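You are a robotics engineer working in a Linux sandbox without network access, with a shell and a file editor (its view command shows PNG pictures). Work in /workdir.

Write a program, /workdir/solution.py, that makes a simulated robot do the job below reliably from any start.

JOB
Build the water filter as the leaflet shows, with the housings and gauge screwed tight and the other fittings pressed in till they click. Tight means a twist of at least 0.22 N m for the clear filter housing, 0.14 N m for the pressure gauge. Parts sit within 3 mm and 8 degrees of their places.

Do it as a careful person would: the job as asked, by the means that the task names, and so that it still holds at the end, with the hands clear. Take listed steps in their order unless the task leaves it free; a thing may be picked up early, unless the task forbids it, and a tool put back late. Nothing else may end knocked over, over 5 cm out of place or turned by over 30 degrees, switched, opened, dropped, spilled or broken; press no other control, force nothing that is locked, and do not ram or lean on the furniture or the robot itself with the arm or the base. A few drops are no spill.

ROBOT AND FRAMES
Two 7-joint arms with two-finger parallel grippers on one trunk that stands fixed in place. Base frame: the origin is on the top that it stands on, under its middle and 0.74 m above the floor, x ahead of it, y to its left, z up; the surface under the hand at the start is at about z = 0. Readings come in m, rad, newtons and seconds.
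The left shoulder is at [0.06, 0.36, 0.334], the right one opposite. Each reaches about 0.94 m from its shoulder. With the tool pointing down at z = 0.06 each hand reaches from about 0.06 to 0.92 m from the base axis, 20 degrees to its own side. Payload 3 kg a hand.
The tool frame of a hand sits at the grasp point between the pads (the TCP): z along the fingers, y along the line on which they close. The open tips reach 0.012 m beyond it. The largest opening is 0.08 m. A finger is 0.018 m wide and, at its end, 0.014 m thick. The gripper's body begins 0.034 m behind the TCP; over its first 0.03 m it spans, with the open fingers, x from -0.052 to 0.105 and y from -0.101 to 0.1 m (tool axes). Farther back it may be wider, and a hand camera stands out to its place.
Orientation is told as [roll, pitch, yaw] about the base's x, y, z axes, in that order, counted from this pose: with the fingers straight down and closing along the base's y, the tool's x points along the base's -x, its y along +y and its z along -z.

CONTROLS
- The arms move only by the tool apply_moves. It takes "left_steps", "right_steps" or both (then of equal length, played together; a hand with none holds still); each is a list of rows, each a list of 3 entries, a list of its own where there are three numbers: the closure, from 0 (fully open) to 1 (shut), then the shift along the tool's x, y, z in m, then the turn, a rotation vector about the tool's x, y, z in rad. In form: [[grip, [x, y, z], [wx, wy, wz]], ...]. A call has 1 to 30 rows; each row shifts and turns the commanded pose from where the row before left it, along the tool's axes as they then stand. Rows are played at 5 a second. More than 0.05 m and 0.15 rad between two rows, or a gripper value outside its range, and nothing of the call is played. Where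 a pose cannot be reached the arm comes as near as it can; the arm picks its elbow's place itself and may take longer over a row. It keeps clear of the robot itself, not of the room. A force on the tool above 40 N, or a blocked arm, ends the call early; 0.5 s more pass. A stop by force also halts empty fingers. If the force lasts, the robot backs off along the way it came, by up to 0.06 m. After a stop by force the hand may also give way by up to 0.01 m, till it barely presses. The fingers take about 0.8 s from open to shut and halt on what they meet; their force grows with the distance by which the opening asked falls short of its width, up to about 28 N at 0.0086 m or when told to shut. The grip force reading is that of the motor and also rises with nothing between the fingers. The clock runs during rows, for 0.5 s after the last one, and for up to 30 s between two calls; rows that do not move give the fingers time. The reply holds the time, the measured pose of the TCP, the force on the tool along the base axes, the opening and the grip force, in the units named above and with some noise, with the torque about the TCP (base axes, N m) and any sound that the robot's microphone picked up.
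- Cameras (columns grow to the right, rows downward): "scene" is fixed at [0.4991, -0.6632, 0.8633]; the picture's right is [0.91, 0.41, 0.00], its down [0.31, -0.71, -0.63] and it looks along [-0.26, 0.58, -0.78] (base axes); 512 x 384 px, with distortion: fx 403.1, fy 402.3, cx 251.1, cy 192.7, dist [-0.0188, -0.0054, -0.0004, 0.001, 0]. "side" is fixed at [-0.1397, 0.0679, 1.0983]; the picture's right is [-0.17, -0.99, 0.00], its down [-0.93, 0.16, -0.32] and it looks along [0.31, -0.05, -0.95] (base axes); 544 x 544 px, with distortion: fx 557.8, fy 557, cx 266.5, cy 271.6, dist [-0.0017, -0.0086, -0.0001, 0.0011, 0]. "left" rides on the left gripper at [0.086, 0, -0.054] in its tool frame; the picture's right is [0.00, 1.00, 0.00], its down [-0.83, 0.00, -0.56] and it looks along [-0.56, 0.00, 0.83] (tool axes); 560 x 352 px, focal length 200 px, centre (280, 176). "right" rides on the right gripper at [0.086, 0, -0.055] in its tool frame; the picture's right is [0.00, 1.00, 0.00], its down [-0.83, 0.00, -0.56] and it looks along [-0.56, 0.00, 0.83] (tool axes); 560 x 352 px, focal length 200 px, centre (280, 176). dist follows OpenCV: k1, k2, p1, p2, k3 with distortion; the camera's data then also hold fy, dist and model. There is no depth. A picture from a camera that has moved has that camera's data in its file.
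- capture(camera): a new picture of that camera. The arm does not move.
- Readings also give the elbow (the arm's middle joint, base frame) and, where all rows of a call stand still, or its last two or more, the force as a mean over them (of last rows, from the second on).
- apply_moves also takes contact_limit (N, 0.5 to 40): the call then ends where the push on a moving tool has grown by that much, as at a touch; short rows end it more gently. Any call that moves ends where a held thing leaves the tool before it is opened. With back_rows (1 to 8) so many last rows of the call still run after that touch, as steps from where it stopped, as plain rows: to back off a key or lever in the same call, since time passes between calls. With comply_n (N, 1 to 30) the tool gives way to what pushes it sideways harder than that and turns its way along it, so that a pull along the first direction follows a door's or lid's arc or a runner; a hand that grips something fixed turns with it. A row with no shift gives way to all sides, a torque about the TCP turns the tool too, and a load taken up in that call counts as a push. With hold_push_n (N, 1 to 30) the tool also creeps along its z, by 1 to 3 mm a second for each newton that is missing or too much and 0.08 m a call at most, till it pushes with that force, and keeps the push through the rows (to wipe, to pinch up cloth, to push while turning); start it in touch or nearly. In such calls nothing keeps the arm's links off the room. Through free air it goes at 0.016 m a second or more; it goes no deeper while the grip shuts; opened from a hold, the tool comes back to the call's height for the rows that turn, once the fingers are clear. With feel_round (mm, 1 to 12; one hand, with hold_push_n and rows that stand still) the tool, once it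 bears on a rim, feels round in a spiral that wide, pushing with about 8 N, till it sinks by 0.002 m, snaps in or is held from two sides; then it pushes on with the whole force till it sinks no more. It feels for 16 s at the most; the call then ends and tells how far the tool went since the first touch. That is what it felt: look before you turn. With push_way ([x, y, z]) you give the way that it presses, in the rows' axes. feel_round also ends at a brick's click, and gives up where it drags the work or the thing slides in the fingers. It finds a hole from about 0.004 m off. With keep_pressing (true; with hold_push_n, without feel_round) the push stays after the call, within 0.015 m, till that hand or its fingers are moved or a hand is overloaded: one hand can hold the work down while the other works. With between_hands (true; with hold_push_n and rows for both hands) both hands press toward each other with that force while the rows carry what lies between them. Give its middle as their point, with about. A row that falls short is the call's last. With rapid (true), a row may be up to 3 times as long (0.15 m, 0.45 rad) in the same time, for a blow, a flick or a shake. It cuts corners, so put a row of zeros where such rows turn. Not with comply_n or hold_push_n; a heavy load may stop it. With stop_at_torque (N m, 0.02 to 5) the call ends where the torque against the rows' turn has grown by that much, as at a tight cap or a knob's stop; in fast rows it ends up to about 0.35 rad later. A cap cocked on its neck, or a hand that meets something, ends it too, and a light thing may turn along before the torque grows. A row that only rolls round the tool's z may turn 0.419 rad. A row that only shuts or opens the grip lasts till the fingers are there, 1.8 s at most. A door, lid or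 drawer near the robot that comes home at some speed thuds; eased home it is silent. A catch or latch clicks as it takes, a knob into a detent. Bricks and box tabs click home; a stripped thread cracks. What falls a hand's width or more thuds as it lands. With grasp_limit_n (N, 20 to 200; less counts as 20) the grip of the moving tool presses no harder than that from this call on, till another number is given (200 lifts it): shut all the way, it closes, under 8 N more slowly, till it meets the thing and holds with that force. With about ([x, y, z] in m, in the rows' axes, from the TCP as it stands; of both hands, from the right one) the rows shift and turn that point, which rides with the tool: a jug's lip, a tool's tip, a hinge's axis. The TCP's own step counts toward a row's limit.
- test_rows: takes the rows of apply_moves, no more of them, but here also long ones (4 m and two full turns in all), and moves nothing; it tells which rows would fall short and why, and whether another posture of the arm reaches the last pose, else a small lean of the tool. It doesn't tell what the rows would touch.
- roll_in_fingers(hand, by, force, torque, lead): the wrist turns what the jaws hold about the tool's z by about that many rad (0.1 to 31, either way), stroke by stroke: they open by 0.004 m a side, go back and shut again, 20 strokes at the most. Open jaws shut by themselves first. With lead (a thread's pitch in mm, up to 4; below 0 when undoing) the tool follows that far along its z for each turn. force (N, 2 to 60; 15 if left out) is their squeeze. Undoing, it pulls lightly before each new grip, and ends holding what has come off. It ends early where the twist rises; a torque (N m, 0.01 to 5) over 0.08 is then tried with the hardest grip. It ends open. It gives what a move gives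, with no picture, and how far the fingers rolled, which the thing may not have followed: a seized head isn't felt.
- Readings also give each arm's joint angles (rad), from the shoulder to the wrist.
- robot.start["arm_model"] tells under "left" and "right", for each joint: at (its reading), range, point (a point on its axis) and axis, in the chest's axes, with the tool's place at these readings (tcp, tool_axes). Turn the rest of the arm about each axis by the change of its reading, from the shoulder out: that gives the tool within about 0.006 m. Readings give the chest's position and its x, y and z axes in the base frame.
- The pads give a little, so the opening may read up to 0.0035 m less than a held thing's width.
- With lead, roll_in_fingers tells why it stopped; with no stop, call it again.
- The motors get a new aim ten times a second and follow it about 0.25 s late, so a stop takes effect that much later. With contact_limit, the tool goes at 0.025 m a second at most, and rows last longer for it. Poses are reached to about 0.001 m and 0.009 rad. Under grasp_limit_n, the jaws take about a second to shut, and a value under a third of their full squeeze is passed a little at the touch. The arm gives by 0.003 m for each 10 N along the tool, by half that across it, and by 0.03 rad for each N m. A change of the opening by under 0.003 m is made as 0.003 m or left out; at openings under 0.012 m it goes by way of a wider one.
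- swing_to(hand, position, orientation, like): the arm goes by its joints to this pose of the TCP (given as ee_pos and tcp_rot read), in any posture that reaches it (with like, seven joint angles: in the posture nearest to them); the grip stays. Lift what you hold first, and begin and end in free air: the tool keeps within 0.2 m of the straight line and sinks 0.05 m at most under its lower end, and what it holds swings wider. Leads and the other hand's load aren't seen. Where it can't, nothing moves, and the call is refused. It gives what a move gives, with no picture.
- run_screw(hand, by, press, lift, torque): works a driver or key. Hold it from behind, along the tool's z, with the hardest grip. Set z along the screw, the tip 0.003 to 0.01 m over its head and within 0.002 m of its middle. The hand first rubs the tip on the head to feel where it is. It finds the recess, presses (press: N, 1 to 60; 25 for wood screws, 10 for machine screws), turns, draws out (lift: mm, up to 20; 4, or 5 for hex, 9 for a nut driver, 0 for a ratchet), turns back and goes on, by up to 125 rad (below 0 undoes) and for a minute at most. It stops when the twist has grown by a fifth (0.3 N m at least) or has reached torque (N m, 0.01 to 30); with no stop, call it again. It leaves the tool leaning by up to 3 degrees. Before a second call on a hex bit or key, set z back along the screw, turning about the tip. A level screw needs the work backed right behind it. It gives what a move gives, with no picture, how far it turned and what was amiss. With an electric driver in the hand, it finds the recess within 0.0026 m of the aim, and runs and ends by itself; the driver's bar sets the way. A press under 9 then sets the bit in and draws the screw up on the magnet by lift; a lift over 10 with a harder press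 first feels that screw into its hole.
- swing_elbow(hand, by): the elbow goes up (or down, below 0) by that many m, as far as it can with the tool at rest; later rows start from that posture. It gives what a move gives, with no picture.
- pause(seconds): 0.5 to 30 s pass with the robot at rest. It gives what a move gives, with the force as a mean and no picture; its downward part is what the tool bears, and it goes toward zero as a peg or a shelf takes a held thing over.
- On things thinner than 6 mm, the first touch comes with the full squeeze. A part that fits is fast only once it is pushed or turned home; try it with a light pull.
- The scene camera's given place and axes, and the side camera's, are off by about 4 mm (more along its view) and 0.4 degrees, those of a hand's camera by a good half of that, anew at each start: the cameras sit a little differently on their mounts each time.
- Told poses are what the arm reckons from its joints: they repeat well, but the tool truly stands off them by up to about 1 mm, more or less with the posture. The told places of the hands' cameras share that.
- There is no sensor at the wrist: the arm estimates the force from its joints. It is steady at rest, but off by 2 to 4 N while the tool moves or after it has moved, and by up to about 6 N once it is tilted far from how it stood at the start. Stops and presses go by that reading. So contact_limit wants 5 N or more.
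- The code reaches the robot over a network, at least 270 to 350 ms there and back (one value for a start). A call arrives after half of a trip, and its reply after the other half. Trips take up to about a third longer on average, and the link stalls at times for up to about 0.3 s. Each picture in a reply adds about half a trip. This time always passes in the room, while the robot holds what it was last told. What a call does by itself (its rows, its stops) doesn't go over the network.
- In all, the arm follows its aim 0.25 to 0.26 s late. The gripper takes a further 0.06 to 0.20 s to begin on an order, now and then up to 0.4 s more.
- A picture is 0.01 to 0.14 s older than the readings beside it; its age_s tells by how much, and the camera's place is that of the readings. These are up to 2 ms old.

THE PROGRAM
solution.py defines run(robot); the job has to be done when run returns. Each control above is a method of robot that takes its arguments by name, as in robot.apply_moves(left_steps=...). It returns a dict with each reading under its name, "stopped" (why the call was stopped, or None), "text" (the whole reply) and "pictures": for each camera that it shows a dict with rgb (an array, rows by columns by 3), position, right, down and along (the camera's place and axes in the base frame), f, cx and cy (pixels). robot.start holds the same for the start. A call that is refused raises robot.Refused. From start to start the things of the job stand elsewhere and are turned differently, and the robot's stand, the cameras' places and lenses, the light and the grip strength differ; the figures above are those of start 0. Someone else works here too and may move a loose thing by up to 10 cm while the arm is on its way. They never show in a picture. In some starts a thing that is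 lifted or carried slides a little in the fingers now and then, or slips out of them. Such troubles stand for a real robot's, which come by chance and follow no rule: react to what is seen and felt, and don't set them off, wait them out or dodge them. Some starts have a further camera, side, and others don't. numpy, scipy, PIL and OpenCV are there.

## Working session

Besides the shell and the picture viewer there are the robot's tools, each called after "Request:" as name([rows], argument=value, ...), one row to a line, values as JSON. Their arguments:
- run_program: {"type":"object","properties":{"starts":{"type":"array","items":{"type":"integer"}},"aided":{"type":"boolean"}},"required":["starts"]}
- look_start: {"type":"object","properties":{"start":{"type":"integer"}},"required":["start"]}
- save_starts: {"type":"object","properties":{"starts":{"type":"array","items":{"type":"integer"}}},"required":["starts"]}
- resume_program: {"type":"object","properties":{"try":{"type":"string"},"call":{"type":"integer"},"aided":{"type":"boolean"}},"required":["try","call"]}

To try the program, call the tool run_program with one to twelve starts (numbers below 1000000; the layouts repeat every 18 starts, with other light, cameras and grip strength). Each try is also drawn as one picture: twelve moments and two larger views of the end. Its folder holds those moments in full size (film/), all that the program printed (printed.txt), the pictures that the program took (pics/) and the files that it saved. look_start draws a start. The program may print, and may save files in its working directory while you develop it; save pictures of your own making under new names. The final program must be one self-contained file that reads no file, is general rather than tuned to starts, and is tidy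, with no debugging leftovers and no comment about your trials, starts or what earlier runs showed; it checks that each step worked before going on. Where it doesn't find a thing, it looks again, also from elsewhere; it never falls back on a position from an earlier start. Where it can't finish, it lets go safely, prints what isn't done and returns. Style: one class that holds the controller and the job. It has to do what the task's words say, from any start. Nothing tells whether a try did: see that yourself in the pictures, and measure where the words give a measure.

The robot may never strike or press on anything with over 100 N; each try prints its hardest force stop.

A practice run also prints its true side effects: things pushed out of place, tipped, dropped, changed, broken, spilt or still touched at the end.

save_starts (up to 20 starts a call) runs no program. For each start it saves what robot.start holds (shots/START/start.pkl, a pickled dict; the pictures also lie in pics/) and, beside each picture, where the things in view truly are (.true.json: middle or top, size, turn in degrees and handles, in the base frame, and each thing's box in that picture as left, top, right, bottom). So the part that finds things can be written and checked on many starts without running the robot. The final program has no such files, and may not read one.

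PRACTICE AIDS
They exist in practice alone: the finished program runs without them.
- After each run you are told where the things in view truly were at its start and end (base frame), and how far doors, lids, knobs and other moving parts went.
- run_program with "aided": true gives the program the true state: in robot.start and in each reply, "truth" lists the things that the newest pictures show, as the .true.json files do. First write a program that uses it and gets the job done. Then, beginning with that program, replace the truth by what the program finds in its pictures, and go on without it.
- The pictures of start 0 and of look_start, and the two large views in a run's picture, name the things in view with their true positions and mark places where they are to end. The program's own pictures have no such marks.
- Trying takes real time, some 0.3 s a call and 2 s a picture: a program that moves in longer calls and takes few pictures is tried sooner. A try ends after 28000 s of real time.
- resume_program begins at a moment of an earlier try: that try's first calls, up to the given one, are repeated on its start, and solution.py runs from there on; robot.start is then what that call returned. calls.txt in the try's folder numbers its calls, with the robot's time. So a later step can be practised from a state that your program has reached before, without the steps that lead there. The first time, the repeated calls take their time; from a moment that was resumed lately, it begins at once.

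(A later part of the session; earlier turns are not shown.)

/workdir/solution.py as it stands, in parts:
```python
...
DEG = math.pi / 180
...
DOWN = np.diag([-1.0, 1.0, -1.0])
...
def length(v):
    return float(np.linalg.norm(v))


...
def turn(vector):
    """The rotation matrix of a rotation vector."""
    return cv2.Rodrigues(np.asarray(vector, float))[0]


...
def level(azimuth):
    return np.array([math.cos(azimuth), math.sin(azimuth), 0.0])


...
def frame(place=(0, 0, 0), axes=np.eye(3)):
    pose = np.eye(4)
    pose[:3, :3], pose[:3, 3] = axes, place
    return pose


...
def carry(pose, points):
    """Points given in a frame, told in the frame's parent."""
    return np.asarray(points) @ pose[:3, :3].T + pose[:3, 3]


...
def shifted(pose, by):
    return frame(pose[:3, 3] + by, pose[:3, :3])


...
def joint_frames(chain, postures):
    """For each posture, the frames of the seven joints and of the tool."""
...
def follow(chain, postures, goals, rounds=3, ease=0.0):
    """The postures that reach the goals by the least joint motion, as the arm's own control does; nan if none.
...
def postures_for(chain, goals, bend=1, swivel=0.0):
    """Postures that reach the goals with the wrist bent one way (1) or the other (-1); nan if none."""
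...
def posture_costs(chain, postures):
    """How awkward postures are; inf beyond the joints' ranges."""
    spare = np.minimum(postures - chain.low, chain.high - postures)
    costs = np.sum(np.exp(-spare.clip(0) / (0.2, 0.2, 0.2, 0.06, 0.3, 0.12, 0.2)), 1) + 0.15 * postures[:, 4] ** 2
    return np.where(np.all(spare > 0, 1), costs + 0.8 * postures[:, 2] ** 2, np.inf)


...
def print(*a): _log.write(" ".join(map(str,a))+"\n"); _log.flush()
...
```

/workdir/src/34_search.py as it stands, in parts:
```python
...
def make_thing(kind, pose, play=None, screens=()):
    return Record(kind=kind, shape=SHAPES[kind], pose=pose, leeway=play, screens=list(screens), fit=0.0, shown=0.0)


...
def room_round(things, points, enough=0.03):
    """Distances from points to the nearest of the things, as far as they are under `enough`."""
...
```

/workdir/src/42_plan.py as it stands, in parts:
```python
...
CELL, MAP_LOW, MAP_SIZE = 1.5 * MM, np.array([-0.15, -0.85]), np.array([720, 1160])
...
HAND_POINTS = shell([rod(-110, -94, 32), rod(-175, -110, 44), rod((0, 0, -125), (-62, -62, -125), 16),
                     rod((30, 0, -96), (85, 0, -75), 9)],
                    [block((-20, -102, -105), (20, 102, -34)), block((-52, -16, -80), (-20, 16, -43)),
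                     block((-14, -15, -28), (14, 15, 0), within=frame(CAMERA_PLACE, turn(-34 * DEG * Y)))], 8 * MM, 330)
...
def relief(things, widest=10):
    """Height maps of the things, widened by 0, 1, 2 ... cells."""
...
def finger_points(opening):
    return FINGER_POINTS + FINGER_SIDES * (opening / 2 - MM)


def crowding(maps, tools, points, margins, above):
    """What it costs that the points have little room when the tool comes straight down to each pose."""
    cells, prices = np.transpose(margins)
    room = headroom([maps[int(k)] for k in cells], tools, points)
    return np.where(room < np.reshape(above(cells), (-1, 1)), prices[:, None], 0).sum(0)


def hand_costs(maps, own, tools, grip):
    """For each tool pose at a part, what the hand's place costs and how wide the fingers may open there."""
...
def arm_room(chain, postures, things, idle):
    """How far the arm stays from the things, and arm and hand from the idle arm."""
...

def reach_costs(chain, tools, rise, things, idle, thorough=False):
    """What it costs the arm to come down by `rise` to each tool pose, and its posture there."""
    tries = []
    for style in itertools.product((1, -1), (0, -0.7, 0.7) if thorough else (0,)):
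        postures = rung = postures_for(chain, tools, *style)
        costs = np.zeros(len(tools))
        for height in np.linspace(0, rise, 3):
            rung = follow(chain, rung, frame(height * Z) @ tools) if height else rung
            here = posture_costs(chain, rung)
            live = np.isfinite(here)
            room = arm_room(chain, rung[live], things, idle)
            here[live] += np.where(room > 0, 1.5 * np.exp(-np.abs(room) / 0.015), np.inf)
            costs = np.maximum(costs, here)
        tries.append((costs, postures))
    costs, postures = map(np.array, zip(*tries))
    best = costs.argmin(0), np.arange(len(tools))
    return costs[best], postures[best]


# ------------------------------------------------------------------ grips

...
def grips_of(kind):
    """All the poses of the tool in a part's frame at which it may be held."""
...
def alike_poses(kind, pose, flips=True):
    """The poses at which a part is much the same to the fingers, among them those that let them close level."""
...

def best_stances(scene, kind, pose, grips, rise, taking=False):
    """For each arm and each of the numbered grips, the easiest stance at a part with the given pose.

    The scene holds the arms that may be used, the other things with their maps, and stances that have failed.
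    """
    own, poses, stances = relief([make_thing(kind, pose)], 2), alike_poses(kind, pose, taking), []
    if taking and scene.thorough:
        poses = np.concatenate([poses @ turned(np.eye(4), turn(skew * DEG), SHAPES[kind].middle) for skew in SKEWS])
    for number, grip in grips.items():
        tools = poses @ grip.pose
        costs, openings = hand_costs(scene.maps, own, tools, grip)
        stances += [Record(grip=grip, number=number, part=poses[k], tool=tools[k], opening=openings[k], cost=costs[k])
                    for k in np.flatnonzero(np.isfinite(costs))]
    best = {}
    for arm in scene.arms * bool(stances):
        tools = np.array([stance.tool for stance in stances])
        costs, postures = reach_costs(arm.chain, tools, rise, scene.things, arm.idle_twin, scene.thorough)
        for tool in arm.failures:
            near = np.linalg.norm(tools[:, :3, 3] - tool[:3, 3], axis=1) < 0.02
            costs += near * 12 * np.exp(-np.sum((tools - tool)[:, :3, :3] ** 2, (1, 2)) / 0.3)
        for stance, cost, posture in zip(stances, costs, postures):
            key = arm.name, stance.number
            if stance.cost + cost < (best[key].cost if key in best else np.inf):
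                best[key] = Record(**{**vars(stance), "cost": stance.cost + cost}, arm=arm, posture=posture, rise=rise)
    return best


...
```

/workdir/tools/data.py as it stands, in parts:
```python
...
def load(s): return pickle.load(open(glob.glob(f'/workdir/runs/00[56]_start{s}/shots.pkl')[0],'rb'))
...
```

View /workdir/start0/pics/000_side.png

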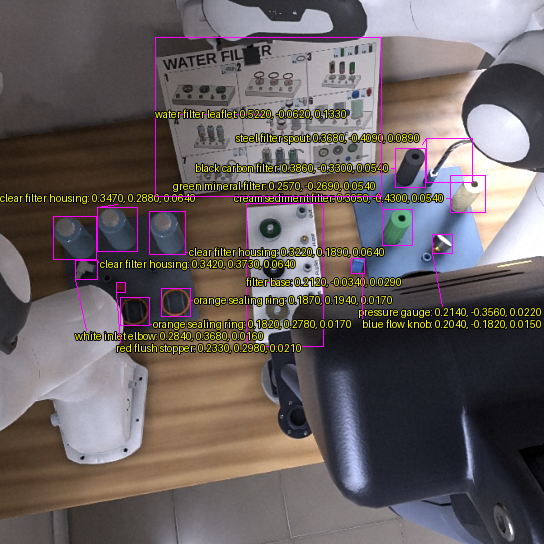

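```bash
cd /workdir && tail -n +58 runs/010_start19/solution.py | head -60; grep -v "^  shot" runs/010_start19/log.txt | cut -c1-230 | tail -32
```

```text
L,R='left','right'
def lean(az,t): return Rz(az)@Ry(t)@R0
def park(b,h):
    sg=1 if h==L else -1
    b.go(h,[0.36,sg*0.6,0.45],Rz(sg*40)@R0)
def knob(b):
    park(b,L); b.g[R]=0.35
    b.go(R,[0.278,-0.064,0.25],lean(0,30)); b.go(R,[0.278,-0.064,0.025]); b.shot(R,'before',['knob']); b.grip(R,0); b.by(R,[0,0,0.13]); b.shot(R,'held',['knob'])
    c=on(60,-44,0,BASE1)+[0.0015,0.0015,0]; b.go(R,c+[0,0,0.15],lean(0,30)); b.go(R,c+[0,0,0.072],still=2); b.shot(R,'over',['knob'])
    way=(b.cmd[R][1].T@[0,0,-1]).tolist()
    b.by(R,[0,0,0],still=9,hold_push_n=10,push_way=way,tag='push'); b.shot(R,'pushed',['knob','base'])
    b.by(R,[0,0,0],still=4,hold_push_n=26,push_way=way,feel_round=5,tag='feel'); b.shot(R,'felt',['knob','base'])
    b.by(R,[0,0,0],still=9,hold_push_n=29,push_way=way,tag='push'); b.shot(R,'pushed',['knob','base'])
    b.by(R,[0,0,0.002],still=2,tag='tug'); b.by(R,[0,0,-0.002]); b.grip(R,0.045); b.by(R,[0,0,0.05]); b.shot(R,'done',['knob','base'])
def gauge(b,tilt):
    h=R; park(b,L); b.g[h]=0.25; Rg=lean(85,tilt)
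    b.go(h,[0.33,-0.1,0.3],Rg)
    b.go(h,[0.263,-0.181,0.2],Rg); b.go(h,[0.263,-0.181,0.035]); b.shot(h,'before',['gauge']); b.grip(h,0); b.by(h,[0,0,0.13]); b.shot(h,'held',['gauge'])
    c=on(-60,-44,0,BASE1); b.go(h,c+[0,0,0.16],lean(100,tilt)); b.go(h,c+[0,0,0.076],still=2); b.shot(h,'over',['gauge'])
    way=(b.cmd[h][1].T@[0,0,-1]).tolist()
    b.by(h,[0,0,0],still=4,hold_push_n=8,feel_round=4,push_way=way,tag='push'); b.shot(h,'pushed',['gauge','base']); n=0
    for k in range(18):
        if tilt>40:
            b.go(h,b.pose(h)[0]-[0,0,0.001],tag='press')
            r=b.go(h,b.cmd[h][0]-[0,0,0.0004],lean(10,tilt),stop_at_torque=0.35,tag='stroke')
        else: r=b.go(h,b.cmd[h][0],lean(10,tilt),hold_push_n=5,push_way=way,stop_at_torque=0.35,tag='stroke')
        if k%4==0 or r['stopped']: b.shot(h,'turned',['gauge','base'])
        n+=bool(r['stopped'])
        if n==4: break
        b.grip(h,0.05); b.go(h,[c[0],c[1],b.pose(h)[0][2]],lean(100,tilt)); b.grip(h,0)
    for k in range(6): b.go(h,b.cmd[h][0],Rz(-2)@b.cmd[h][1],tag='stroke+',still=2)
    b.shot(h,'end',['gauge','base'])
def spout(b):
    b.g[R]=0.5; yaw=-95.9; Rs=Rz(yaw)@Ry(3.7); foot=np.array([0.4593,-0.2436,0.0111]); g=foot+Rs@[0.002,0,0.131]
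    Rg=Rs@Rz(180)@R0
    b.go(R,g+[0,0,0.1],Rg); b.go(R,g); b.shot(R,'before',['spout']); b.grip(R,0); b.shot(R,'grip',['spout']); b.by(R,Rs@[0,0,0.03],step=0.02); b.by(R,[0,0,0.15])
    b.go(R,[0.36,-0.12,0.33],R0); b.shot(R,'held',['spout'])
    b.aim(L,[0.36,-0.12,0.24],0.16,cam(-90,15)); b.shot(L,'side',['spout'])
    b.go(R,[0.36,-0.12,0.36],Rz(30)@R0); b.shot(L,'side',['spout'])
    b.go(L,[0.42,0.3,0.36],R0); park(b,L)
    c=on(122,-44,0,BASE1); Rp=Rz(176.1)@R0
    b.go(R,c+[-0.05,-0.03,0.3],Rz(100)@R0); b.go(R,c+[-0.05,-0.03,0.3],Rz(140)@R0); b.go(R,c+[0,0,0.3],Rz(140)@R0); b.go(R,c+[0,0,0.188],still=2)
    for k in range(18):
        r=b.by(R,[0,0,-0.002],tag='down')
        if r['stopped'] or r['right_contact_force'][2]>28: break
    b.shot(R,'down',['spout','base'])
    for k in range(3): b.go(R,b.cmd[R][0],Rz(10)@b.cmd[R][1],tag='twist',stop_at_torque=0.4); b.shot(R,'tw',['spout','base'])
    b.go(R,b.pose(R)[0]); b.grip(R,0.03); b.by(R,[0,0,0.06]); b.shot(R,'done',['spout','base'])
def reach(b):
    park(b,R); out=[]; rng=np.random.default_rng(0)
    b.go(L,[0.55,0.36,0.35],R0); print(b.last['left_joint angles']); first=dict(b.last)
    for z in (0.03,0.12,0.25):
      for t in (-25,0,20,40,60):
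        for side in (0,30):
          for roll in (0,45,90,-45,-90,-135,-179):
            p0,Ra=b.cmd[L]; Rb=Ry(t)@Rx(side)@Rz(roll)@R0
            rows=[[0,[0,0,0],[0,0,-D(roll)]]]; Ra=Rz(roll)@Ra
            rows+=[[0,(Ra.T@[0,0,z-0.35]).tolist(),Rot.from_matrix(Ra.T@Rb).as_rotvec().tolist()],[0,(Rb.T@[-0.47,0,0]).tolist(),[0,0,0]]]
            r=b.r.test_rows(left_steps=rows); out.append((z,t,side,roll,r['text']))
            if len(out)<3: print(r)
 171.4 r press pos [262.2  65.7 155.5] err [-0.1  0.8  6.8] [0.002 0.    0.002] F [1.3, -0.9, 0.1] M [0.01, -0.19, -0.09] op 0.0 22.5
 174.8 r stroke pos [261.7  65.2 155.9] err [-0.6  0.3  7.6] [-0.001 -0.001  0.003] F [-1.9, -1.1, 1.1] M [0.06, -0.33, -0.09] op 0.0 22.8
 176.4 r grip0.05 pos [261.9  65.2 155.7] err [-0.4  0.3  7.4] [-0.001  0.     0.007] F [-1.9, -1.0, 1.2] M [0.04, -0.31, -0.09] op 0.0502 0.0
 179.5 r  pos [262.1  65.4 163.8] err [-0.2  0.8  8.1] [-0.004  0.004  0.004] F [1.4, 0.1, 0.4] M [0.01, -0.14, -0.19] op 0.0502 0.1
 181.2 r grip0 pos [262.2  65.7 163.5] err [-0.1  1.1  7.8] [-0.004  0.001  0.004] F [1.2, -0.1, 0.3] M [-0.05, -0.16, -0.09] op 0.0 25.7
 182.2 r press pos [261.9  66.2 169.9] err [-0.3  0.5  7.4] [-0.002  0.003  0.003] F [-0.6, 1.0, -0.6] M [-0.06, -0.3, 0.25] op 0.0 25.3
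 185.2 r stroke pos [262.2  66.3 170.3] err [0.  0.6 8.2] [-0.003 -0.002  0.004] F [-2.6, 1.3, 0.9] M [0.03, -0.23, 0.28] op 0.0 25.4
 186.9 r grip0.05 pos [262.1  66.5 170.4] err [-0.1  0.8  8.3] [-0.003 -0.002  0.003] F [-1.9, 0.8, 1.0] M [0.04, -0.17, 0.38] op 0.0497 0.1
 189.9 r  pos [262.4  65.6 179.4] err [0.1 1.  9. ] [-0.004  0.001  0.002] F [0.3, 0.3, -0.5] M [0.01, -0.14, 0.03] op 0.0497 0.1
 191.3 r grip0 pos [262.5  65.8 178.9] err [0.2 1.2 8.5] [-0.004  0.001  0.005] F [1.2, 0.0, -0.3] M [-0.05, -0.13, -0.04] op 0.0 26.1
 192.4 r press pos [261.9  66.5 186.1] err [-0.6  0.7  8.2] [-0.004  0.001  0.005] F [0.8, -0.2, -0.4] M [-0.08, -0.3, 0.05] op 0.0 25.9
 195.4 r stroke pos [262.4  66.3 186.3] err [-0.1  0.5  8.8] [-0.003 -0.001  0.001] F [-1.9, 0.3, 2.3] M [0.08, -0.36, -0.06] op 0.0 25.3
 197.1 r grip0.05 pos [262.3  66.3 186.2] err [-0.2  0.5  8.7] [-0.002 -0.001  0.004] F [-2.0, 0.4, 2.3] M [0.08, -0.36, -0.06] op 0.0502 0.1
 200.1 r  pos [261.7  66.  195.4] err [-0.6  1.4  9.2] [-0.002  0.     0.003] F [0.2, 0.2, -0.5] M [-0.28, -0.33, 0.08] op 0.0502 0.1
 201.7 r grip0 pos [262.   65.8 194.7] err [-0.3  1.2  8.5] [-0.002 -0.     0.004] F [0.6, 0.6, -0.1] M [-0.29, -0.33, 0.03] op 0.0 25.5
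 202.8 r press pos [261.6  66.8 202.3] err [-0.4  1.   8.6] [-0.002  0.     0.005] F [1.1, -0.4, -0.4] M [-0.06, -0.23, -0.02] op 0.0 25.3
 205.8 r stroke pos [261.9  66.6 202.6] err [-0.1  0.8  9.3] [-0.002  0.001 -0.   ] F [-2.5, 0.7, 1.3] M [-0.06, -0.38, 0.15] op 0.0 26.0
 207.7 r grip0.05 pos [261.6  66.6 202.3] err [-0.4  0.8  9. ] [-0.003  0.001  0.003] F [-1.9, 0.9, 1.3] M [-0.05, -0.35, 0.15] op 0.0502 0.0
 210.7 r  pos [261.8  66.  211.3] err [-0.5  1.4  9. ] [-0.001 -0.002  0.005] F [0.7, -0.1, 0.3] M [0.18, -0.12, -0.04] op 0.0502 0.1
 212.4 r grip0 pos [261.6  66.1 211.3] err [-0.7  1.5  9. ] [-0.001 -0.002  0.004] F [1.4, -0.1, 0.1] M [0.13, -0.09, -0.07] op 0.0 23.3
 213.4 r press pos [260.9  66.7 219.3] err [-0.7  0.6  9. ] [-0.001 -0.002  0.004] F [1.6, 0.1, 0.5] M [-0.02, -0.18, -0.19] op 0.0 22.9
 215.2 r stroke pos [260.7  67.1 219.2] err [-0.9  1.   9.3] [-0.008 -0.002  1.092] F [0.7, 0.0, 2.3] M [0.14, -0.26, -0.08] op 0.0 23.7 stopped in row 5 (right hand): the torque grew by the amount asked; the commanded pose is now
 217.3 r grip0.05 pos [260.4  67.4 219.3] err [-0.3  0.3  0.1] [ 0.002 -0.001  0.001] F [-0.8, 0.0, 2.3] M [0.06, -0.37, 0.17] op 0.0502 0.0
 219.0 r  pos [262.1  64.7 219.4] err [-0.2  0.1  0.1] [-0.     0.004  0.   ] F [1.4, -0.8, 1.1] M [0.16, -0.13, 0.13] op 0.0502 0.0
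 220.4 r grip0 pos [261.9  64.7 219.8] err [-0.4  0.1  0.5] [0.002 0.004 0.002] F [1.3, -0.5, 1.3] M [0.14, -0.14, -0.01] op 0.0 26.1
 221.8 r stroke+ pos [262.   64.8 219.9] err [-0.3  0.2  0.6] [0.002 0.004 0.005] F [1.2, -0.2, 0.3] M [0.0, -0.24, -0.25] op 0.0 25.2
 223.3 r stroke+ pos [262.2  65.  219.9] err [-0.1  0.4  0.6] [ 0.002  0.002 -0.001] F [0.2, 0.0, 1.1] M [0.05, -0.1, 0.18] op 0.0 25.9
 224.7 r stroke+ pos [262.3  65.1 219.9] err [0.  0.5 0.6] [0.001 0.002 0.001] F [0.8, -0.5, 0.6] M [0.12, -0.03, -0.13] op 0.0 25.9
 226.1 r stroke+ pos [262.2  65.  219.7] err [-0.1  0.4  0.4] [0.001 0.003 0.004] F [-0.3, 0.0, 0.8] M [-0.04, -0.25, 0.15] op 0.0 25.8
 227.6 r stroke+ pos [262.5  65.  219.6] err [0.2 0.4 0.3] [ 0.001  0.001 -0.001] F [0.4, -0.3, 1.2] M [0.0, -0.21, 0.02] op 0.0 25.9
 229.0 r stroke+ pos [262.   65.  219.5] err [-0.3  0.4  0.2] [0.001 0.001 0.004] F [1.0, -1.7, 0.9] M [0.1, -0.04, 0.11] op 0.0 25.9
real 270.24796295166016
```

```bash
cd /workdir && cat runs/0*/log.txt | grep -oE "(stopped|heard|the right tool|the left tool|left hand|right hand).*" | sed -E 's/[-0-9.]+/#/g' | cut -c1-260 | sort | uniq -c | sort -rn | head -30; grep -h "snap" runs/0*/log.txt | cut -c1-330 | head
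```

```text
     17 stopped in row # (left hand): the arm was blocked (arm near the robot's body); the commanded pose is now the measured one
      6 right hand would fall short: row #, #, #, #, #, #, #, # (row #: the arm would meet the robot's body; short by # m and # rad; no clear posture reaches the last pose from here)
      5 stopped in row # (right hand): the torque grew by the amount asked; the commanded pose is now the measured one
      5 left hand would fall short: row #, #, #, #, #, #, # (row #: the arm would meet the robot's body; short by # m and # rad; no clear posture reaches the last pose from here)
      5 left hand out of reach, approached as far as the arm can: row # (row #: the arm would meet the other arm; short by # m and # rad) stops so far: #, the hardest at # N
      4 right hand would fall short: row #, #, #, #, #, #, #, #, #, #, #, # (row #: the arm would meet the robot's body; short by # m and # rad; no clear posture reaches the last pose from here)
      4 left hand would fall short: row #, #, #, #, #, #, #, #, #, # (row #: the arm would meet the robot's body; short by # m and # rad; no clear posture reaches the last pose from here)
      4 left hand would fall short: row #, #, #, #, #, #, #, #, # (row #: the arm would meet the robot's body; short by # m and # rad; no clear posture reaches the last pose from here)
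      4 left hand out of reach, approached as far as the arm can: row # (row #: the arm would meet the robot's body; short by # m and # rad)
      4 left hand out of reach, approached as far as the arm can: row # (row #: the arm would meet the other arm; short by # m and # rad)
      3 stopped in row # (right hand): the force on the tool passed its limit at # N (the readings are from after the stop); the commanded pose is now the measured one
      3 stopped in row # (left hand): the arm was blocked (forearm on something outside); the commanded pose is now the measured one
      3 right hand would fall short: row #, #, #, #, #, # (row #: the arm would meet the robot's body; short by # m and # rad; no clear posture reaches the last pose from here)
      3 right hand would fall short: row #, # (row #: the arm would meet the robot's body; short by # m and # rad; no clear posture reaches the last pose from here; it does with the tool turned by [#, #, #] rad about the base axes)
      3 right hand would fall short: row # (row #: the arm would meet the robot's body; short by # m and # rad; no clear posture reaches the last pose from here; it does with the tool turned by [#, #, #] rad about the base axes)
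      3 right hand out of reach, approached as far as the arm can: row # (row #: joint #, # at its end (# is at the shoulder); short by # m and # rad)
      3 left hand would fall short: row #, #, #, #, #, #, #, # (row #: the arm would meet the robot's body; short by # m and # rad; no clear posture reaches the last pose from here)
      2 the right tool went since the first touch: [#, #, #] stopped in row # (right hand): it sank and bears again, or is held from two sides; the commanded pose is now the measured one
      2 stopped': None, 'text': "left hand would fall short: row # (row #: the arm would meet the robot's body; short by # m and # rad; no clear posture reaches the last pose from here)", 'left hand would fall short': "row # (row #: the arm would meet the robot's body
      2 stopped in row # (left hand): the force on the tool passed its limit at # N (the readings are from after the stop) (hand on the other arm); the commanded pose is now the measured one
      2 right hand would fall short: row #, #, #, #, #, #, #, #, #, #, # (row #: the arm would meet the robot's body; short by # m and # rad; no clear posture reaches the last pose from here)
      2 right hand would fall short: row #, #, #, #, #, #, #, #, #, # (row #: the arm would meet the robot's body; short by # m and # rad; no clear posture reaches the last pose from here)
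      2 right hand would fall short: row #, #, #, #, #, #, #, #, # (row #: the arm would meet the other arm; short by # m and # rad; no clear posture reaches the last pose from here)
      2 right hand would fall short: row #, #, #, #, #, #, #, # (row #: the arm would meet the other arm; short by # m and # rad; no clear posture reaches the last pose from here)
      2 right hand would fall short: row #, #, #, #, # (row #: the arm would meet the robot's body; short by # m and # rad; no clear posture reaches the last pose from here)
      2 left hand would fall short: row #, #, #, #, #, #, #, #, # (row #: joint # at its end (# is at the shoulder); short by # m and # rad; no clear posture reaches the last pose from here)
      2 left hand would fall short: row #, #, #, #, #, #, # (row #: joint #, # at its end (# is at the shoulder); short by # m and # rad; no clear posture reaches the last pose from here)
      1 the right tool went since the first touch: [#, #, #] heard: snap stopped in row # (right hand): it sank and bears again, or is held from two sides; the commanded pose is now the measured one
      1 stopped: the twist at the wrist rose to the torque asked for
      1 stopped: the jaws are shut, and hold nothing
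  43.3 l down pos [318.2 -80.3  61.1] err [1.  0.4 7.1] [0.003 0.    0.003] F [-4.9, 10.2, 22.3] M [-0.15, 0.12, -0.06] op 0.0148 45.1 heard: snap
  27.4 r feel pos [382.   56.5  56.6] err [ -1.4  -0.7 -12.9] [ 0.01  -0.014  0.003] F [0.6, 0.7, -0.7] M [0.0, 0.16, 0.19] op 0.0292 29.8 the right tool went since the first touch: [-0.0014, -0.0009, -0.0129] heard: snap stopped in row 5 (right hand): it sank and bears again, or is held from two sides; the commanded pose is now
```

```bash
cd /workdir && grep -n "contact_limit" runs/0*/solution.py | cut -c1-260 | sort -u -t: -k3 | head; grep -h -B1 -A2 "passed its limit\|touch" runs/0*/log.txt runs/00[23]*/printed.txt | cut -c1-330 | head -40; df -h /workdir | tail -1; cat runs/010_start19/pics/*009*json | head -c 900
```

```text
runs/008_start25/solution.py:83:    b.go(L,[0.355,0.155,0.25],R0@Rz(0)); b.go(L,[0.355,0.155,0.032],Rz(0)@R0,contact_limit=10) ; b.shot(L,'before',['stopper']); b.grip(L,0); b.by(L,[0,0,0.13]); b.shot(L,'held',['stopper'])
runs/007_start7/solution.py:88:    b.go(L,c+[0,0,0.27],R0); b.go(L,c+[0,0,0.17],contact_limit=8)
runs/008_start25/solution.py:93:    b.go(R,[0.252,-0.392,0.25],Rz(80)@R0); b.go(R,[0.252,-0.392,0.04],contact_limit=10); b.shot(R,'before',['gauge']); b.grip(R,0); b.by(R,[0,0,0.16]); b.shot(R,'held',['gauge'])
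runs/008_start25/solution.py:104:    b.go(R,[0.42,-0.458,0.25],Rz(86)@R0); b.go(R,[0.42,-0.458,0.148],contact_limit=8); b.shot(R,'before',['spout']); b.grip(R,0); b.shot(R,'grip',['spout']); b.by(R,[0,0,0.15],step=0.02)
  shot 14 left lifted [('ring', [0.265, 0.31, 0.017], -91.0, 0), ('ring', [0.385, -0.083, 0.048], -91.0, 24), ('ring', [0.402, 0.005, 0.036], -91.0, 0)]
  58.3 l  pos [ 400.8 -147.5  327.2] err [ -5.2  20.9 173.7] [ 0.001 -0.012 -0.002] F [0.6, 0.4, -0.7] M [0.05, 0.16, 0.01] op 0.0 0.0 stops so far: 1, the hardest at 40 N stopped in row 11 (left hand): the force on the tool passed its limit at 40 N (the readings are from after the stop) (hand on the other arm); the commanded po
  59.5 l  pos [ 401.5 -152.4  262.7] err [ -4.5  16.  187.2] [ 0.006 -0.    -0.   ] F [-0.7, -0.6, -1.1] M [0.15, 0.04, 0.12] op 0.0 0.2 left hand out of reach, approached as far as the arm can: row 2 (row 2: the arm would meet the other arm; short by 0.018 m and 0.0 rad) stops so far: 1, the hardest at 40 N
  61.8 l  pos [ 401.6 -152.8  250.6] err [ -4.4  15.6 187.1] [ 0.004 -0.002 -0.   ] F [-0.8, 0.1, -0.2] M [0.11, -0.06, -0.02] op 0.0 0.1 stops so far: 1, the hardest at 40 N
--
  shot 14 left lifted [('ring', [0.266, 0.31, 0.017], -91.0, 0), ('ring', [0.384, -0.082, 0.036], -91.0, 0), ('ring', [0.387, 0.004, 0.036], -92.0, 0)]
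  59.6 l  pos [ 406.2 -150.3  327.9] err [ -2.8  18.1 174.4] [ 0.003  0.009 -0.004] F [0.8, 2.3, 0.8] M [-0.23, 0.29, 0.11] op 0.0 24.7 stops so far: 1, the hardest at 40 N stopped in row 11 (right hand): the force on the tool passed its limit at 40 N (the readings are from after the stop) (hand on the other arm); the commanded 
  61.0 l  pos [ 406.5 -157.6  224. ] err [ -2.5  10.8 148.5] [ 0.004 -0.    -0.   ] F [0.2, 0.7, 0.4] M [-0.04, 0.12, 0.02] op 0.0 24.0 left hand out of reach, approached as far as the arm can: row 3 (row 3: the arm would meet the other arm; short by 0.022 m and 0.0 rad) stops so far: 1, the hardest at 40 N
  62.9 l  pos [ 406.7 -156.9  212.4] err [ -2.3  11.5 148.9] [ 0.004 -0.002 -0.   ] F [0.2, 0.7, 0.3] M [-0.08, 0.09, 0.31] op 0.0 24.2 stops so far: 1, the hardest at 40 N
--
  shot 3 right pushed [('base', [0.325, 0.104, 0.029], -4.0, 0), ('knob', [0.384, 0.057, 0.063], 44.0, 0)]
  27.4 r feel pos [382.   56.5  56.6] err [ -1.4  -0.7 -12.9] [ 0.01  -0.014  0.003] F [0.6, 0.7, -0.7] M [0.0, 0.16, 0.19] op 0.0292 29.8 the right tool went since the first touch: [-0.0014, -0.0009, -0.0129] heard: snap stopped in row 5 (right hand): it sank and bears again, or is held from two sides; the commanded pose is now
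  shot 4 right felt [('base', [0.326, 0.104, 0.029], -4.0, 0), ('knob', [0.382, 0.057, 0.051], 44.0, 0)]
  30.6 r push pos [382.2  56.5  56.2] err [ 0.2  0.  -0.4] [-0.001  0.002  0.   ] F [-8.4, -7.4, 29.0] M [-0.21, 0.23, 0.21] op 0.0292 29.8
--
  shot 2 right over [('gauge', [0.262, 0.064, 0.066], -70.0, 0)]
  27.6 r push pos [262.3  64.4  67. ] err [ 0.  -0.2 -9. ] [0.    0.001 0.   ] F [1.0, 1.2, 0.6] M [0.04, -0.08, 0.03] op 0.0387 32.7 the right tool went since the first touch: [0.0, -0.0002, 0.0] stopped in row 5 (right hand): it sank and bears again, or is held from two sides; the commanded pose is now the measured one
  shot 3 right pushed [('base', [0.325, 0.104, 0.029], -4.0, 0), ('gauge', [0.262, 0.064, 0.057], -70.0, 0)]
  29.1 r press pos [262.3  64.4  67. ] err [0. 0. 1.] [-0.002 -0.     0.   ] F [0.8, -0.3, 4.5] M [0.03, -0.08, 0.04] op 0.0387 32.7
--
  shot 2 right over [('gauge', [0.262, 0.064, 0.066], -70.0, 0)]
  31.1 r push pos [262.2  64.8  67.9] err [-0.1  0.2 -8.1] [ 0.002  0.    -0.003] F [0.1, -1.8, 2.0] M [0.28, 0.24, -0.02] op 0.0387 28.3 the right tool went since the first touch: [0.0, -0.0003, 0.0] stopped in row 5 (right hand): it sank and bears again, or is held from two sides; the commanded pose is now the measured one
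  shot 3 right pushed [('base', [0.325, 0.104, 0.029], -4.0, 0), ('gauge', [0.262, 0.064, 0.057], -70.0, 0)]
  34.6 r stroke pos [262.2  65.   67.7] err [ 0.   0.2 -0.2] [0.002 0.    0.   ] F [-1.7, -4.6, 5.5] M [0.15, 0.08, -0.12] op 0.0387 27.5
--
 160.3 r grip0.05 pos [260.7  65.8  49.5] err [0.  0.1 0. ] [ 0.     0.    -0.001] F [0.3, -1.4, -0.6] M [0.25, 0.14, -0.2] op 0.0499 0.1
 161.9 r  pos [263.5  63.8  49.4] err [ 1.2 -0.8 -0.1] [ 0.001  0.002 -1.235] F [-0.5, -1.7, -0.7] M [0.26, 0.07, -0.09] op 0.0499 0.1 stops so far: 1, the hardest at 40 N stopped in row 4 (right hand): the force on the tool passed its limit at 40 N (the readings are from after the stop); the commanded pose is now the measured o
 163.7 r grip0 pos [262.2  64.8  49.5] err [-1.3  1.   0.1] [0.001 0.    0.001] F [-0.9, 1.6, -0.4] M [0.21, -0.03, -0.08] op 0.0384 27.3 stops so far: 1, the hardest at 40 N
 165.1 r stroke pos [262.2  64.9  49.4] err [-1.3  1.1  0. ] [ 0.002 -0.002  0.015] F [-2.3, 0.9, 5.3] M [0.57, 0.16, 0.0] op 0.0384 28.0 stops so far: 1, the hardest at 40 N
 166.8 r grip0.05 pos [262.2  64.9  49.4] err [0. 0. 0.] [0. 0. 0.] F [0.2, -3.4, 0.2] M [0.38, 0.09, -0.22] op 0.0502 0.1 stops so far: 1, the hardest at 40 N
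 168.3 r  pos [263.3  64.2  49.4] err [ 1.  -0.4  0. ] [-0.004  0.004 -1.298] F [-0.2, -1.4, 1.1] M [0.24, -0.02, -0.2] op 0.0502 0.1 stops so far: 2, the hardest at 40 N stopped in row 4 (right hand): the force on the tool passed its limit at 40 N (the readings are from after the stop); the commanded pose is now the measured on
 170.2 r grip0 pos [263.   64.7  49.5] err [-0.3  0.5  0.1] [ 0.003 -0.002 -0.   ] F [-0.5, 2.1, 0.5] M [0.23, 0.0, -0.23] op 0.0384 27.7 stops so far: 2, the hardest at 40 N
 171.4 r stroke pos [263.1  64.6  49.4] err [-0.2  0.4  0. ] [ 0.004 -0.001  0.015] F [-1.9, 0.2, 6.4] M [0.26, -0.04, -0.05] op 0.0384 28.3 stops so far: 2, the hardest at 40 N
--
 173.8 r grip0.05 pos [263.1  64.6  49.4] err [0. 0. 0.] [0. 0. 0.] F [0.5, -2.0, 0.1] M [0.26, -0.03, -0.3] op 0.0502 0.1 stops so far: 2, the hardest at 40 N
 175.1 r  pos [262.5  63.5  49.6] err [ 0.2 -1.1  0.2] [-0.001  0.003 -1.489] F [-0.8, -2.0, -0.1] M [0.34, 0.01, -0.31] op 0.0502 0.0 stops so far: 3, the hardest at 40 N stopped in row 2 (right hand): the force on the tool passed its limit at 40 N (the readings are from after the stop); the commanded pose is now the measured o
 176.3 r grip0 pos [262.2  64.6  49.4] err [-0.3  1.1 -0.2] [ 0.001 -0.002  0.   ] F [-0.8, -2.0, 0.1] M [0.33, -0.01, -0.23] op 0.0384 28.6 stops so far: 3, the hardest at 40 N
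 177.6 r stroke pos [262.   64.6  49.2] err [-0.5  1.1 -0.4] [0.002 0.001 0.033] F [-0.2, -2.6, 0.3] M [0.35, 0.03, -0.27] op 0.0384 27.8 stops so far: 3, the hardest at 40 N stopped in row 1 (right hand): the torque grew by the amount asked; the commanded pose is now the measured one
--
  shot 2 right held [('spout', [0.334, -0.121, 0.279], -179.0, 1)]
/dev/vda        252G  2.1G   80G   3% /cat: 'runs/010_start19/pics/*009*json': No such file or directory
```

```bash
cd /workdir && sed -n 80,100p runs/007_start7/solution.py | cut -c1-220; ls runs/007_start7; grep -v "^  shot" runs/007_start7/log.txt | cut -c1-300 | tail -22; ls runs/010_start19/pics | head -8; cat runs/010_start19/pics/000_left.json | tr -d ' \n'
```

```text
        r=b.by(R,[0,0,-0.002],tag='down')
        if r['stopped'] or r['right_contact_force'][2]>28: break
    b.shot(R,'down',['cream','base'])
    b.grip(R,0.07); b.by(R,[0,0,0.1]); b.shot(R,'released',['cream','base'])
    b.go(R,[0.35,-0.35,0.3],R0)
    # housing
    b.g[L]=0
    b.go(L,[0.452,0.208,0.25],R0); b.go(L,[0.452,0.208,0.118],R0); b.shot(L,'housing',['housing']); b.grip(L,0); b.by(L,[0,0,0.16]); b.shot(L,'held',['housing'])
    b.go(L,c+[0,0,0.27],R0); b.go(L,c+[0,0,0.17],contact_limit=8)
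    for k in range(14):
        r=b.by(L,[0,0,-0.002],tag='down')
        if r['stopped'] or r['left_contact_force'][2]>6: break
    b.shot(L,'down',['housing','base'])
    for k in range(3):
        b.go(L,b.cmd[L][0],Rz(-50)@b.cmd[L][1],turn=0.3,hold_push_n=6,tag='turn'); b.shot(L,'turned',['housing','base'])
    for k in range(3):
        r=b.call('roll_in_fingers',L,by=6.3,force=25,torque=0.35,lead=3); b.shot(L,'rolled',['housing','base'])
calls.txt
film
film.png
log.txt
pics
printed.txt
shots.pkl
solution.py
  90.6 r  pos [ 349.9 -350.1  299.7] err [-0.1 -0.1 -0.3] [ 0.009 -0.005  0.002] F [0.0, -0.7, -2.2] M [0.02, 0.11, -0.04] op 0.0701 0.2
  92.3 l  pos [452.5 207.6 249.4] err [ 0.5 -0.4 -0.6] [-0.003  0.005 -0.001] F [-0.9, 0.6, 0.2] M [0.01, 0.33, 0.05] op 0.08 0.1
  93.8 l  pos [451.9 208.  118. ] err [-0.1  0.   0. ] [-0.002  0.002 -0.002] F [-1.4, 1.8, 0.9] M [-0.17, 0.14, 0.1] op 0.08 0.1
  96.0 l grip0 pos [451.9 208.1 117.9] err [-0.1  0.1 -0.1] [-0.003  0.    -0.002] F [-1.5, 1.9, 0.9] M [-0.18, 0.14, 0.1] op 0.031 34.7
  97.6 l  pos [451.6 207.  277.7] err [-0.4 -1.  -0.3] [ 0.004  0.001 -0.002] F [-0.1, 1.3, -2.5] M [0.02, 0.36, 0.08] op 0.031 34.8
 100.4 l  pos [387.1   2.8 269.7] err [-0.3 -0.7 -0.3] [-0.004  0.     0.   ] F [1.3, 1.1, -0.9] M [-0.09, 0.14, 0.13] op 0.031 34.8
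 105.3 l  pos [387.7   3.6 169.6] err [ 0.3  0.1 -0.4] [-0.002  0.     0.   ] F [0.0, 0.5, 1.5] M [-0.23, 0.26, 0.17] op 0.031 35.2
 106.4 l down pos [387.8   3.8 167.3] err [ 0.4  0.3 -0.7] [-0.002  0.     0.   ] F [0.1, 0.7, 1.3] M [-0.17, 0.11, 0.16] op 0.031 35.2
 107.4 l down pos [387.7   3.9 165.4] err [ 0.3  0.4 -0.6] [-0.002  0.     0.   ] F [0.4, 0.6, 1.3] M [-0.23, 0.15, 0.15] op 0.031 35.0
 108.5 l down pos [387.4   3.8 163.2] err [-0.   0.3 -0.8] [-0.002  0.     0.   ] F [0.4, 0.4, 1.0] M [-0.15, 0.3, 0.2] op 0.031 35.1
 109.6 l down pos [387.3   3.5 161.9] err [-0.1  0.  -0.1] [-0.002  0.     0.   ] F [0.6, 0.6, 1.0] M [-0.16, 0.3, 0.22] op 0.031 34.9
 110.7 l down pos [387.7   3.2 159.5] err [ 0.3 -0.3 -0.5] [-0.002  0.     0.   ] F [0.3, 0.4, 1.2] M [0.04, 0.2, 0.23] op 0.031 35.7
 111.8 l down pos [387.6   3.5 157.7] err [ 0.2  0.  -0.3] [-0.002  0.     0.   ] F [0.4, 0.1, 1.1] M [0.01, 0.23, 0.27] op 0.031 34.7
 112.8 l down pos [387.7   3.9 155.1] err [ 0.3  0.4 -0.9] [-0.004  0.     0.   ] F [0.9, 2.5, 2.1] M [-0.05, 0.49, 0.32] op 0.031 35.4
 114.0 l down pos [387.8   3.9 155.1] err [0.4 0.4 1.1] [-0.004  0.002  0.   ] F [-1.4, 3.6, 5.9] M [-0.04, 0.15, 0.14] op 0.031 34.9
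 115.0 l down pos [387.8   3.8 155. ] err [0.4 0.3 3. ] [-0.004  0.002  0.   ] F [-3.1, 6.2, 14.2] M [-0.04, 0.2, 0.25] op 0.031 35.1
 117.2 l turn pos [387.6   3.6 154.7] err [0.2 0.1 2.7] [-0.002  0.002  0.002] F [-2.3, 2.5, 4.7] M [-0.08, 0.42, 0.07] op 0.031 35.1
 119.1 l turn pos [387.1   3.5 154.7] err [-0.5 -0.1  0. ] [ 0.003 -0.001 -0.006] F [-2.0, 3.1, 5.2] M [-0.02, 0.43, 0.24] op 0.031 35.3
 121.2 l turn pos [387.    3.7 154.3] err [-0.1  0.2 -0.4] [ 0.003 -0.001  0.005] F [-3.8, 1.9, 2.9] M [0.18, 0.12, 0.22] op 0.031 34.8
 151.3 l roll_in_fingers{'by': 6.3, 'force': 25, 'torque': 0.35, 'lead': 3} pos [387.    3.7 151.2] err [ 0.   0.  -3.1] [-0.     0.004 -0.026] F [-1.0, 1.8, 0.1] M [-0.06, 0.05, 0.03] op 0.048 0.1 fingers rolled: 6.301 strokes: 4
 183.3 l roll_in_fingers{'by': 6.3, 'force': 25, 'torque': 0.35, 'lead': 3} pos [387.6   4.  148.9] err [ 0.6  0.3 -2.3] [ 0.002  0.    -0.025] F [1.2, 0.4, -0.4] M [-0.19, 0.15, 0.34] op 0.048 0.1 fingers rolled: 6.301 strokes: 4
 219.6 l roll_in_fingers{'by': 6.3, 'force': 25, 'torque': 0.35, 'lead': 3} pos [387.3   4.2 147.7] err [-0.3  0.2 -1.2] [ 0.005 -0.009  1.507] F [-0.6, 1.2, 1.0] M [0.01, 0.09, -0.01] op 0.048 0.1 fingers rolled: 3.665 strokes: 5 stopped: the twist at the wrist rose to the torque asked for
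000_left.json
000_left.png
000_right.json
000_right.png
000_scene.json
000_scene.png
000_side.json
000_side.png
{"position":[0.2276,0.4306,0.3858],"right":[-0.0032,1.0,0.0001],"down":[0.8287,0.0026,0.5596],"along":[0.5596,0.0018,-0.8287],"f":200.2,"cx":280.0,"cy":176.0,"age_s":0.032}
```

```bash
cd /workdir && python - <<'EOF'
import re
p='src/42_plan.py'; s=open(p).read()
old=s[s.index("def reach_costs("):s.index("# ------------------------------------------------------------------ grips")]
new='''def arm_costs(chain, postures, things, idle):
    costs = posture_costs(chain, postures)
    live = np.isfinite(costs)
    room = arm_room(chain, postures[live], things, idle)
    costs[live] += np.where(room > 0, 1.5 * np.exp(-np.abs(room) / 0.015), np.inf)
    return costs


def reach_costs(chain, tools, rise, things, idle, thorough=False):
    """What it costs the arm to come down by `rise` to each tool pose, and its posture there."""
    tries = []
    for style in itertools.product((1, -1), (0, -0.7, 0.7) if thorough else (0,)):
        postures = rung = postures_for(chain, tools, *style)
        costs = arm_costs(chain, postures, things, idle)
        for height in (rise / 2, rise):
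            rung = follow(chain, rung, frame(height * Z) @ tools)
            costs = np.maximum(costs, arm_costs(chain, rung, things, idle))
        tries.append((costs, postures))
    costs, postures = map(np.array, zip(*tries))
    best = costs.argmin(0), np.arange(len(tools))
    return costs[best], postures[best]


'''
s=s.replace(old,new); open(p,'w').write(s)
EOF
cat > src/44_ways.py <<'EOF'


def plan_stroke(scene, kind, pose):
    """The stance from which an upright round part is best turned clockwise, with the `sweep` of one stroke."""
    own, poses, best = relief([make_thing(kind, pose)], 2), alike_poses(kind, pose), Record(cost=np.inf)
    for grip in (Record(**{**vars(grip), "gaps": (5,)}) for grip in grips_of(kind) if grip.cost == 0):
        tools = poses @ grip.pose
        room, openings = hand_costs(scene.maps, own, tools, grip)
        for arm in scene.arms * bool(room.min() + 3 < best.cost):
            worst, first = reach_costs(arm.chain, tools, 0.05, scene.things, arm.idle_twin, scene.thorough)
            worst, postures = worst + room + failure_costs(arm, tools), first
            for count in range(1, 23):
                postures = follow(arm.chain, postures, np.roll(tools, count, 0))
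                here = np.roll(room, count) + arm_costs(arm.chain, postures, scene.things, arm.idle_twin)
                worst = np.maximum(worst, here)
                postures[worst > best.cost] = np.nan
                k = worst.argmin()
                if worst[k] + 70 / count < best.cost:
                    best = Record(arm=arm, grip=grip, tool=tools[k], posture=first[k], opening=openings[k],
                                  sweep=count * 15 * DEG, cost=worst[k] + 70 / count)
    return best


def lookout(eye, heading, dip):
    """The tool pose at which the hand's camera looks from a point along a heading, dipped by so many degrees."""
    axes = turn(heading * DEG * Z) @ turn((dip - 56) * DEG * Y) @ DOWN
    return frame(eye - axes @ CAMERA_PLACE, axes)


def lookouts(scene, place):
    """Stances of the best placed arm from which its camera sees a place on the table."""
    eyes = [(0.28 * (math.sin(dip * DEG) * Z - math.cos(dip * DEG) * level(heading * DEG))
             + aside * level((heading + 90) * DEG) + (*place[:2], 0.03), heading, dip)
            for heading, dip, aside in itertools.product(range(0, 360, 30), (56, 78), (-0.1, 0, 0.1))]
    tools, choices = np.array([lookout(*eye) for eye in eyes]), []
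    room = crowding(scene.maps, tools, np.vstack([HAND_POINTS, finger_points(0.08)]), [(10, np.inf)], lambda _: 0.02)
    hidden = [2 * np.any(room_round(scene.things, np.linspace(place, eye, 30)[2:]) < 0) for eye, _, _ in eyes]
    for arm in scene.arms:
        costs, postures = reach_costs(arm.chain, tools, 0, scene.things, arm.idle_twin)
        costs += room + hidden + failure_costs(arm, tools)
        choices.append([Record(arm=arm, tool=tools[k], posture=postures[k], cost=costs[k], eye=eyes[k][0])
                        for k in np.flatnonzero(np.isfinite(costs))])
    return max(choices, key=lambda stances: sum(math.exp(-stance.cost) for stance in stances))


# ------------------------------------------------------------------- ways

PARKED = np.array([-0.25, -0.6, 0, 2.35, 0, 1.25, 0])
WAY_MARGINS = ((3, np.inf), (6, 6), (10, 3))


def ladder(chain, tool, posture, points, things, idle):
    """Rungs from a pose straight up, as far as the arm gets, each with the cost of leaving or arriving there."""
    rungs, lowest = [], carry(tool, points)[:, 2].min()
    for height in 0.03 * np.arange(12):
        if height:
            posture = follow(chain, posture, shifted(tool, height * Z), 4)[0]
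            if np.isnan(posture[0]) or arm_room(chain, posture, things, idle)[0] < -0.015:
                break
        cost = 10 * height + 60 * max(0, 0.135 - lowest - height)
        rungs.append(Record(tool=shifted(tool, height * Z), posture=posture, cost=cost))
    return rungs


def joint_line(start, end, step):
    return np.linspace(start, end, 2 + int(length(end - start) / step))


def plan_way(scene, chain, start, goal, points, idle):
    """The way between two stances for a hand made of the points: up, by the joints to above the goal, and down."""
    def swing_cost(start, end):
        postures = joint_line(start, end, 0.04)
        tools = joint_frames(chain, postures)[:, 7]
        room = arm_room(chain, postures, scene.things, idle).min()
        return (crowding(scene.maps, tools, points, WAY_MARGINS, lambda cells: 1.5 * CELL * cells).max()
                + (2 * math.exp(-room / 0.02) if room > -0.02 else np.inf) + length(end - start))

    ups, downs = (ladder(chain, end.tool, end.posture, points, scene.things, idle) for end in (start, goal))
    best = Record(cost=np.inf)
    for up, down in sorted(itertools.product(ups, downs), key=lambda pair: pair[0].cost + pair[1].cost):
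        if up.cost + down.cost + length(up.posture - down.posture) + 0.5 < best.cost:
            way = Record(rungs=[up, down], cost=up.cost + down.cost + swing_cost(up.posture, down.posture))
            best = min(best, way, key=lambda way: way.cost)
    if best.cost > 9 + length(start.posture - goal.posture):
        for heading, lean in itertools.product((-0.8, -0.25, 0.25, 0.8), (-0.6, -0.1)):
            posture = np.array([heading, lean, 0, 1.9 - 0.75 * lean, 0, 1.25, (start.posture + goal.posture)[6] / 2])
            via = Record(posture=posture, tool=joint_frames(chain, posture)[0, 7])
            (first, up), (second, down) = (min(((rung.cost + swing_cost(rung.posture, posture), rung) for rung in rungs),
                                               key=lambda pair: pair[0]) for rungs in (ups, downs))
            best = min(best, Record(rungs=[up, via, down], cost=first + second + 1), key=lambda way: way.cost)
    return best
EOF
python - <<'EOF'
p='/workdir/src/42_plan.py'; s=open(p).read()
s=s.replace('''        for tool in arm.failures:
            near = np.linalg.norm(tools[:, :3, 3] - tool[:3, 3], axis=1) < 0.02
            costs += near * 12 * np.exp(-np.sum((tools - tool)[:, :3, :3] ** 2, (1, 2)) / 0.3)
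        for stance, cost, posture in zip(stances, costs, postures):''','''        for stance, cost, posture in zip(stances, costs + failure_costs(arm, tools), postures):''')
s=s.replace('''def best_stances(''','''def failure_costs(arm, tools):
    """What it costs that poses are like those at which the arm has failed."""
    costs = np.zeros(len(tools))
    for tool in arm.failures:
        near = np.linalg.norm(tools[:, :3, 3] - tool[:3, 3], axis=1) < 0.02
        costs += near * 12 * np.exp(-np.sum((tools - tool)[:, :3, :3] ** 2, (1, 2)) / 0.3)
    return costs


def best_stances(''')
open(p,'w').write(s)
EOF
grep -n "" /dev/null; python - <<'EOF'
import pickle
d=pickle.load(open('/workdir/runs/005_start0/shots.pkl','rb'))
print(d['start'].keys()); print([ (t['name']) for t in d['start']['truth']]); print(d['start']['truth'][3])
EOF
sed -n 55,80p runs/005_start0/solution.py | cut -c1-200
```

```text
dict_keys(['stopped', 'text', 'time', 'left_ee_pos', 'left_tcp_rot', 'left_contact_force', 'left_moment', 'left_opening', 'left_grip_force', 'left_joint angles', 'left_elbow', 'right_ee_pos', 'right_tcp_rot', 'right_contact_force', 'right_moment', 'right_opening', 'right_grip_force', 'right_joint angles', 'right_elbow', 'chest position', 'chest axes', 'truth', 'pictures', 'arm_model'])
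['filter base', 'orange sealing ring', 'cream sediment filter', 'orange sealing ring', 'black carbon filter', 'orange sealing ring', 'green mineral filter', 'clear filter housing', 'clear filter housing', 'clear filter housing', 'white inlet elbow', 'pressure gauge', 'red flush stopper', 'blue flow knob', 'steel filter spout', 'water filter leaflet']
{'name': 'orange sealing ring', 'centre': [0.182, 0.278, 0.017], 'size': [0.056, 0.056, 0.004], 'yaw': -87.0, 'tilt': 0, 'foot_top_z': [0.015, 0.019]}
        shot(h,[0.33,sg*0.2,0.33],cam(0,85),'survey')
        shot(h,[0.29,sg*0.34,0.33],cam(0,80),'survey')
        shot(h,[0.42,sg*0.47,0.33],cam(0,85),'survey')
        shot(h,[0.40,sg*0.52,0.33],cam(-sg*80,75),'survey')
    pickle.dump(dict(shots=shots,log=b.log,start=robot.start),open('shots.pkl','wb'))
```

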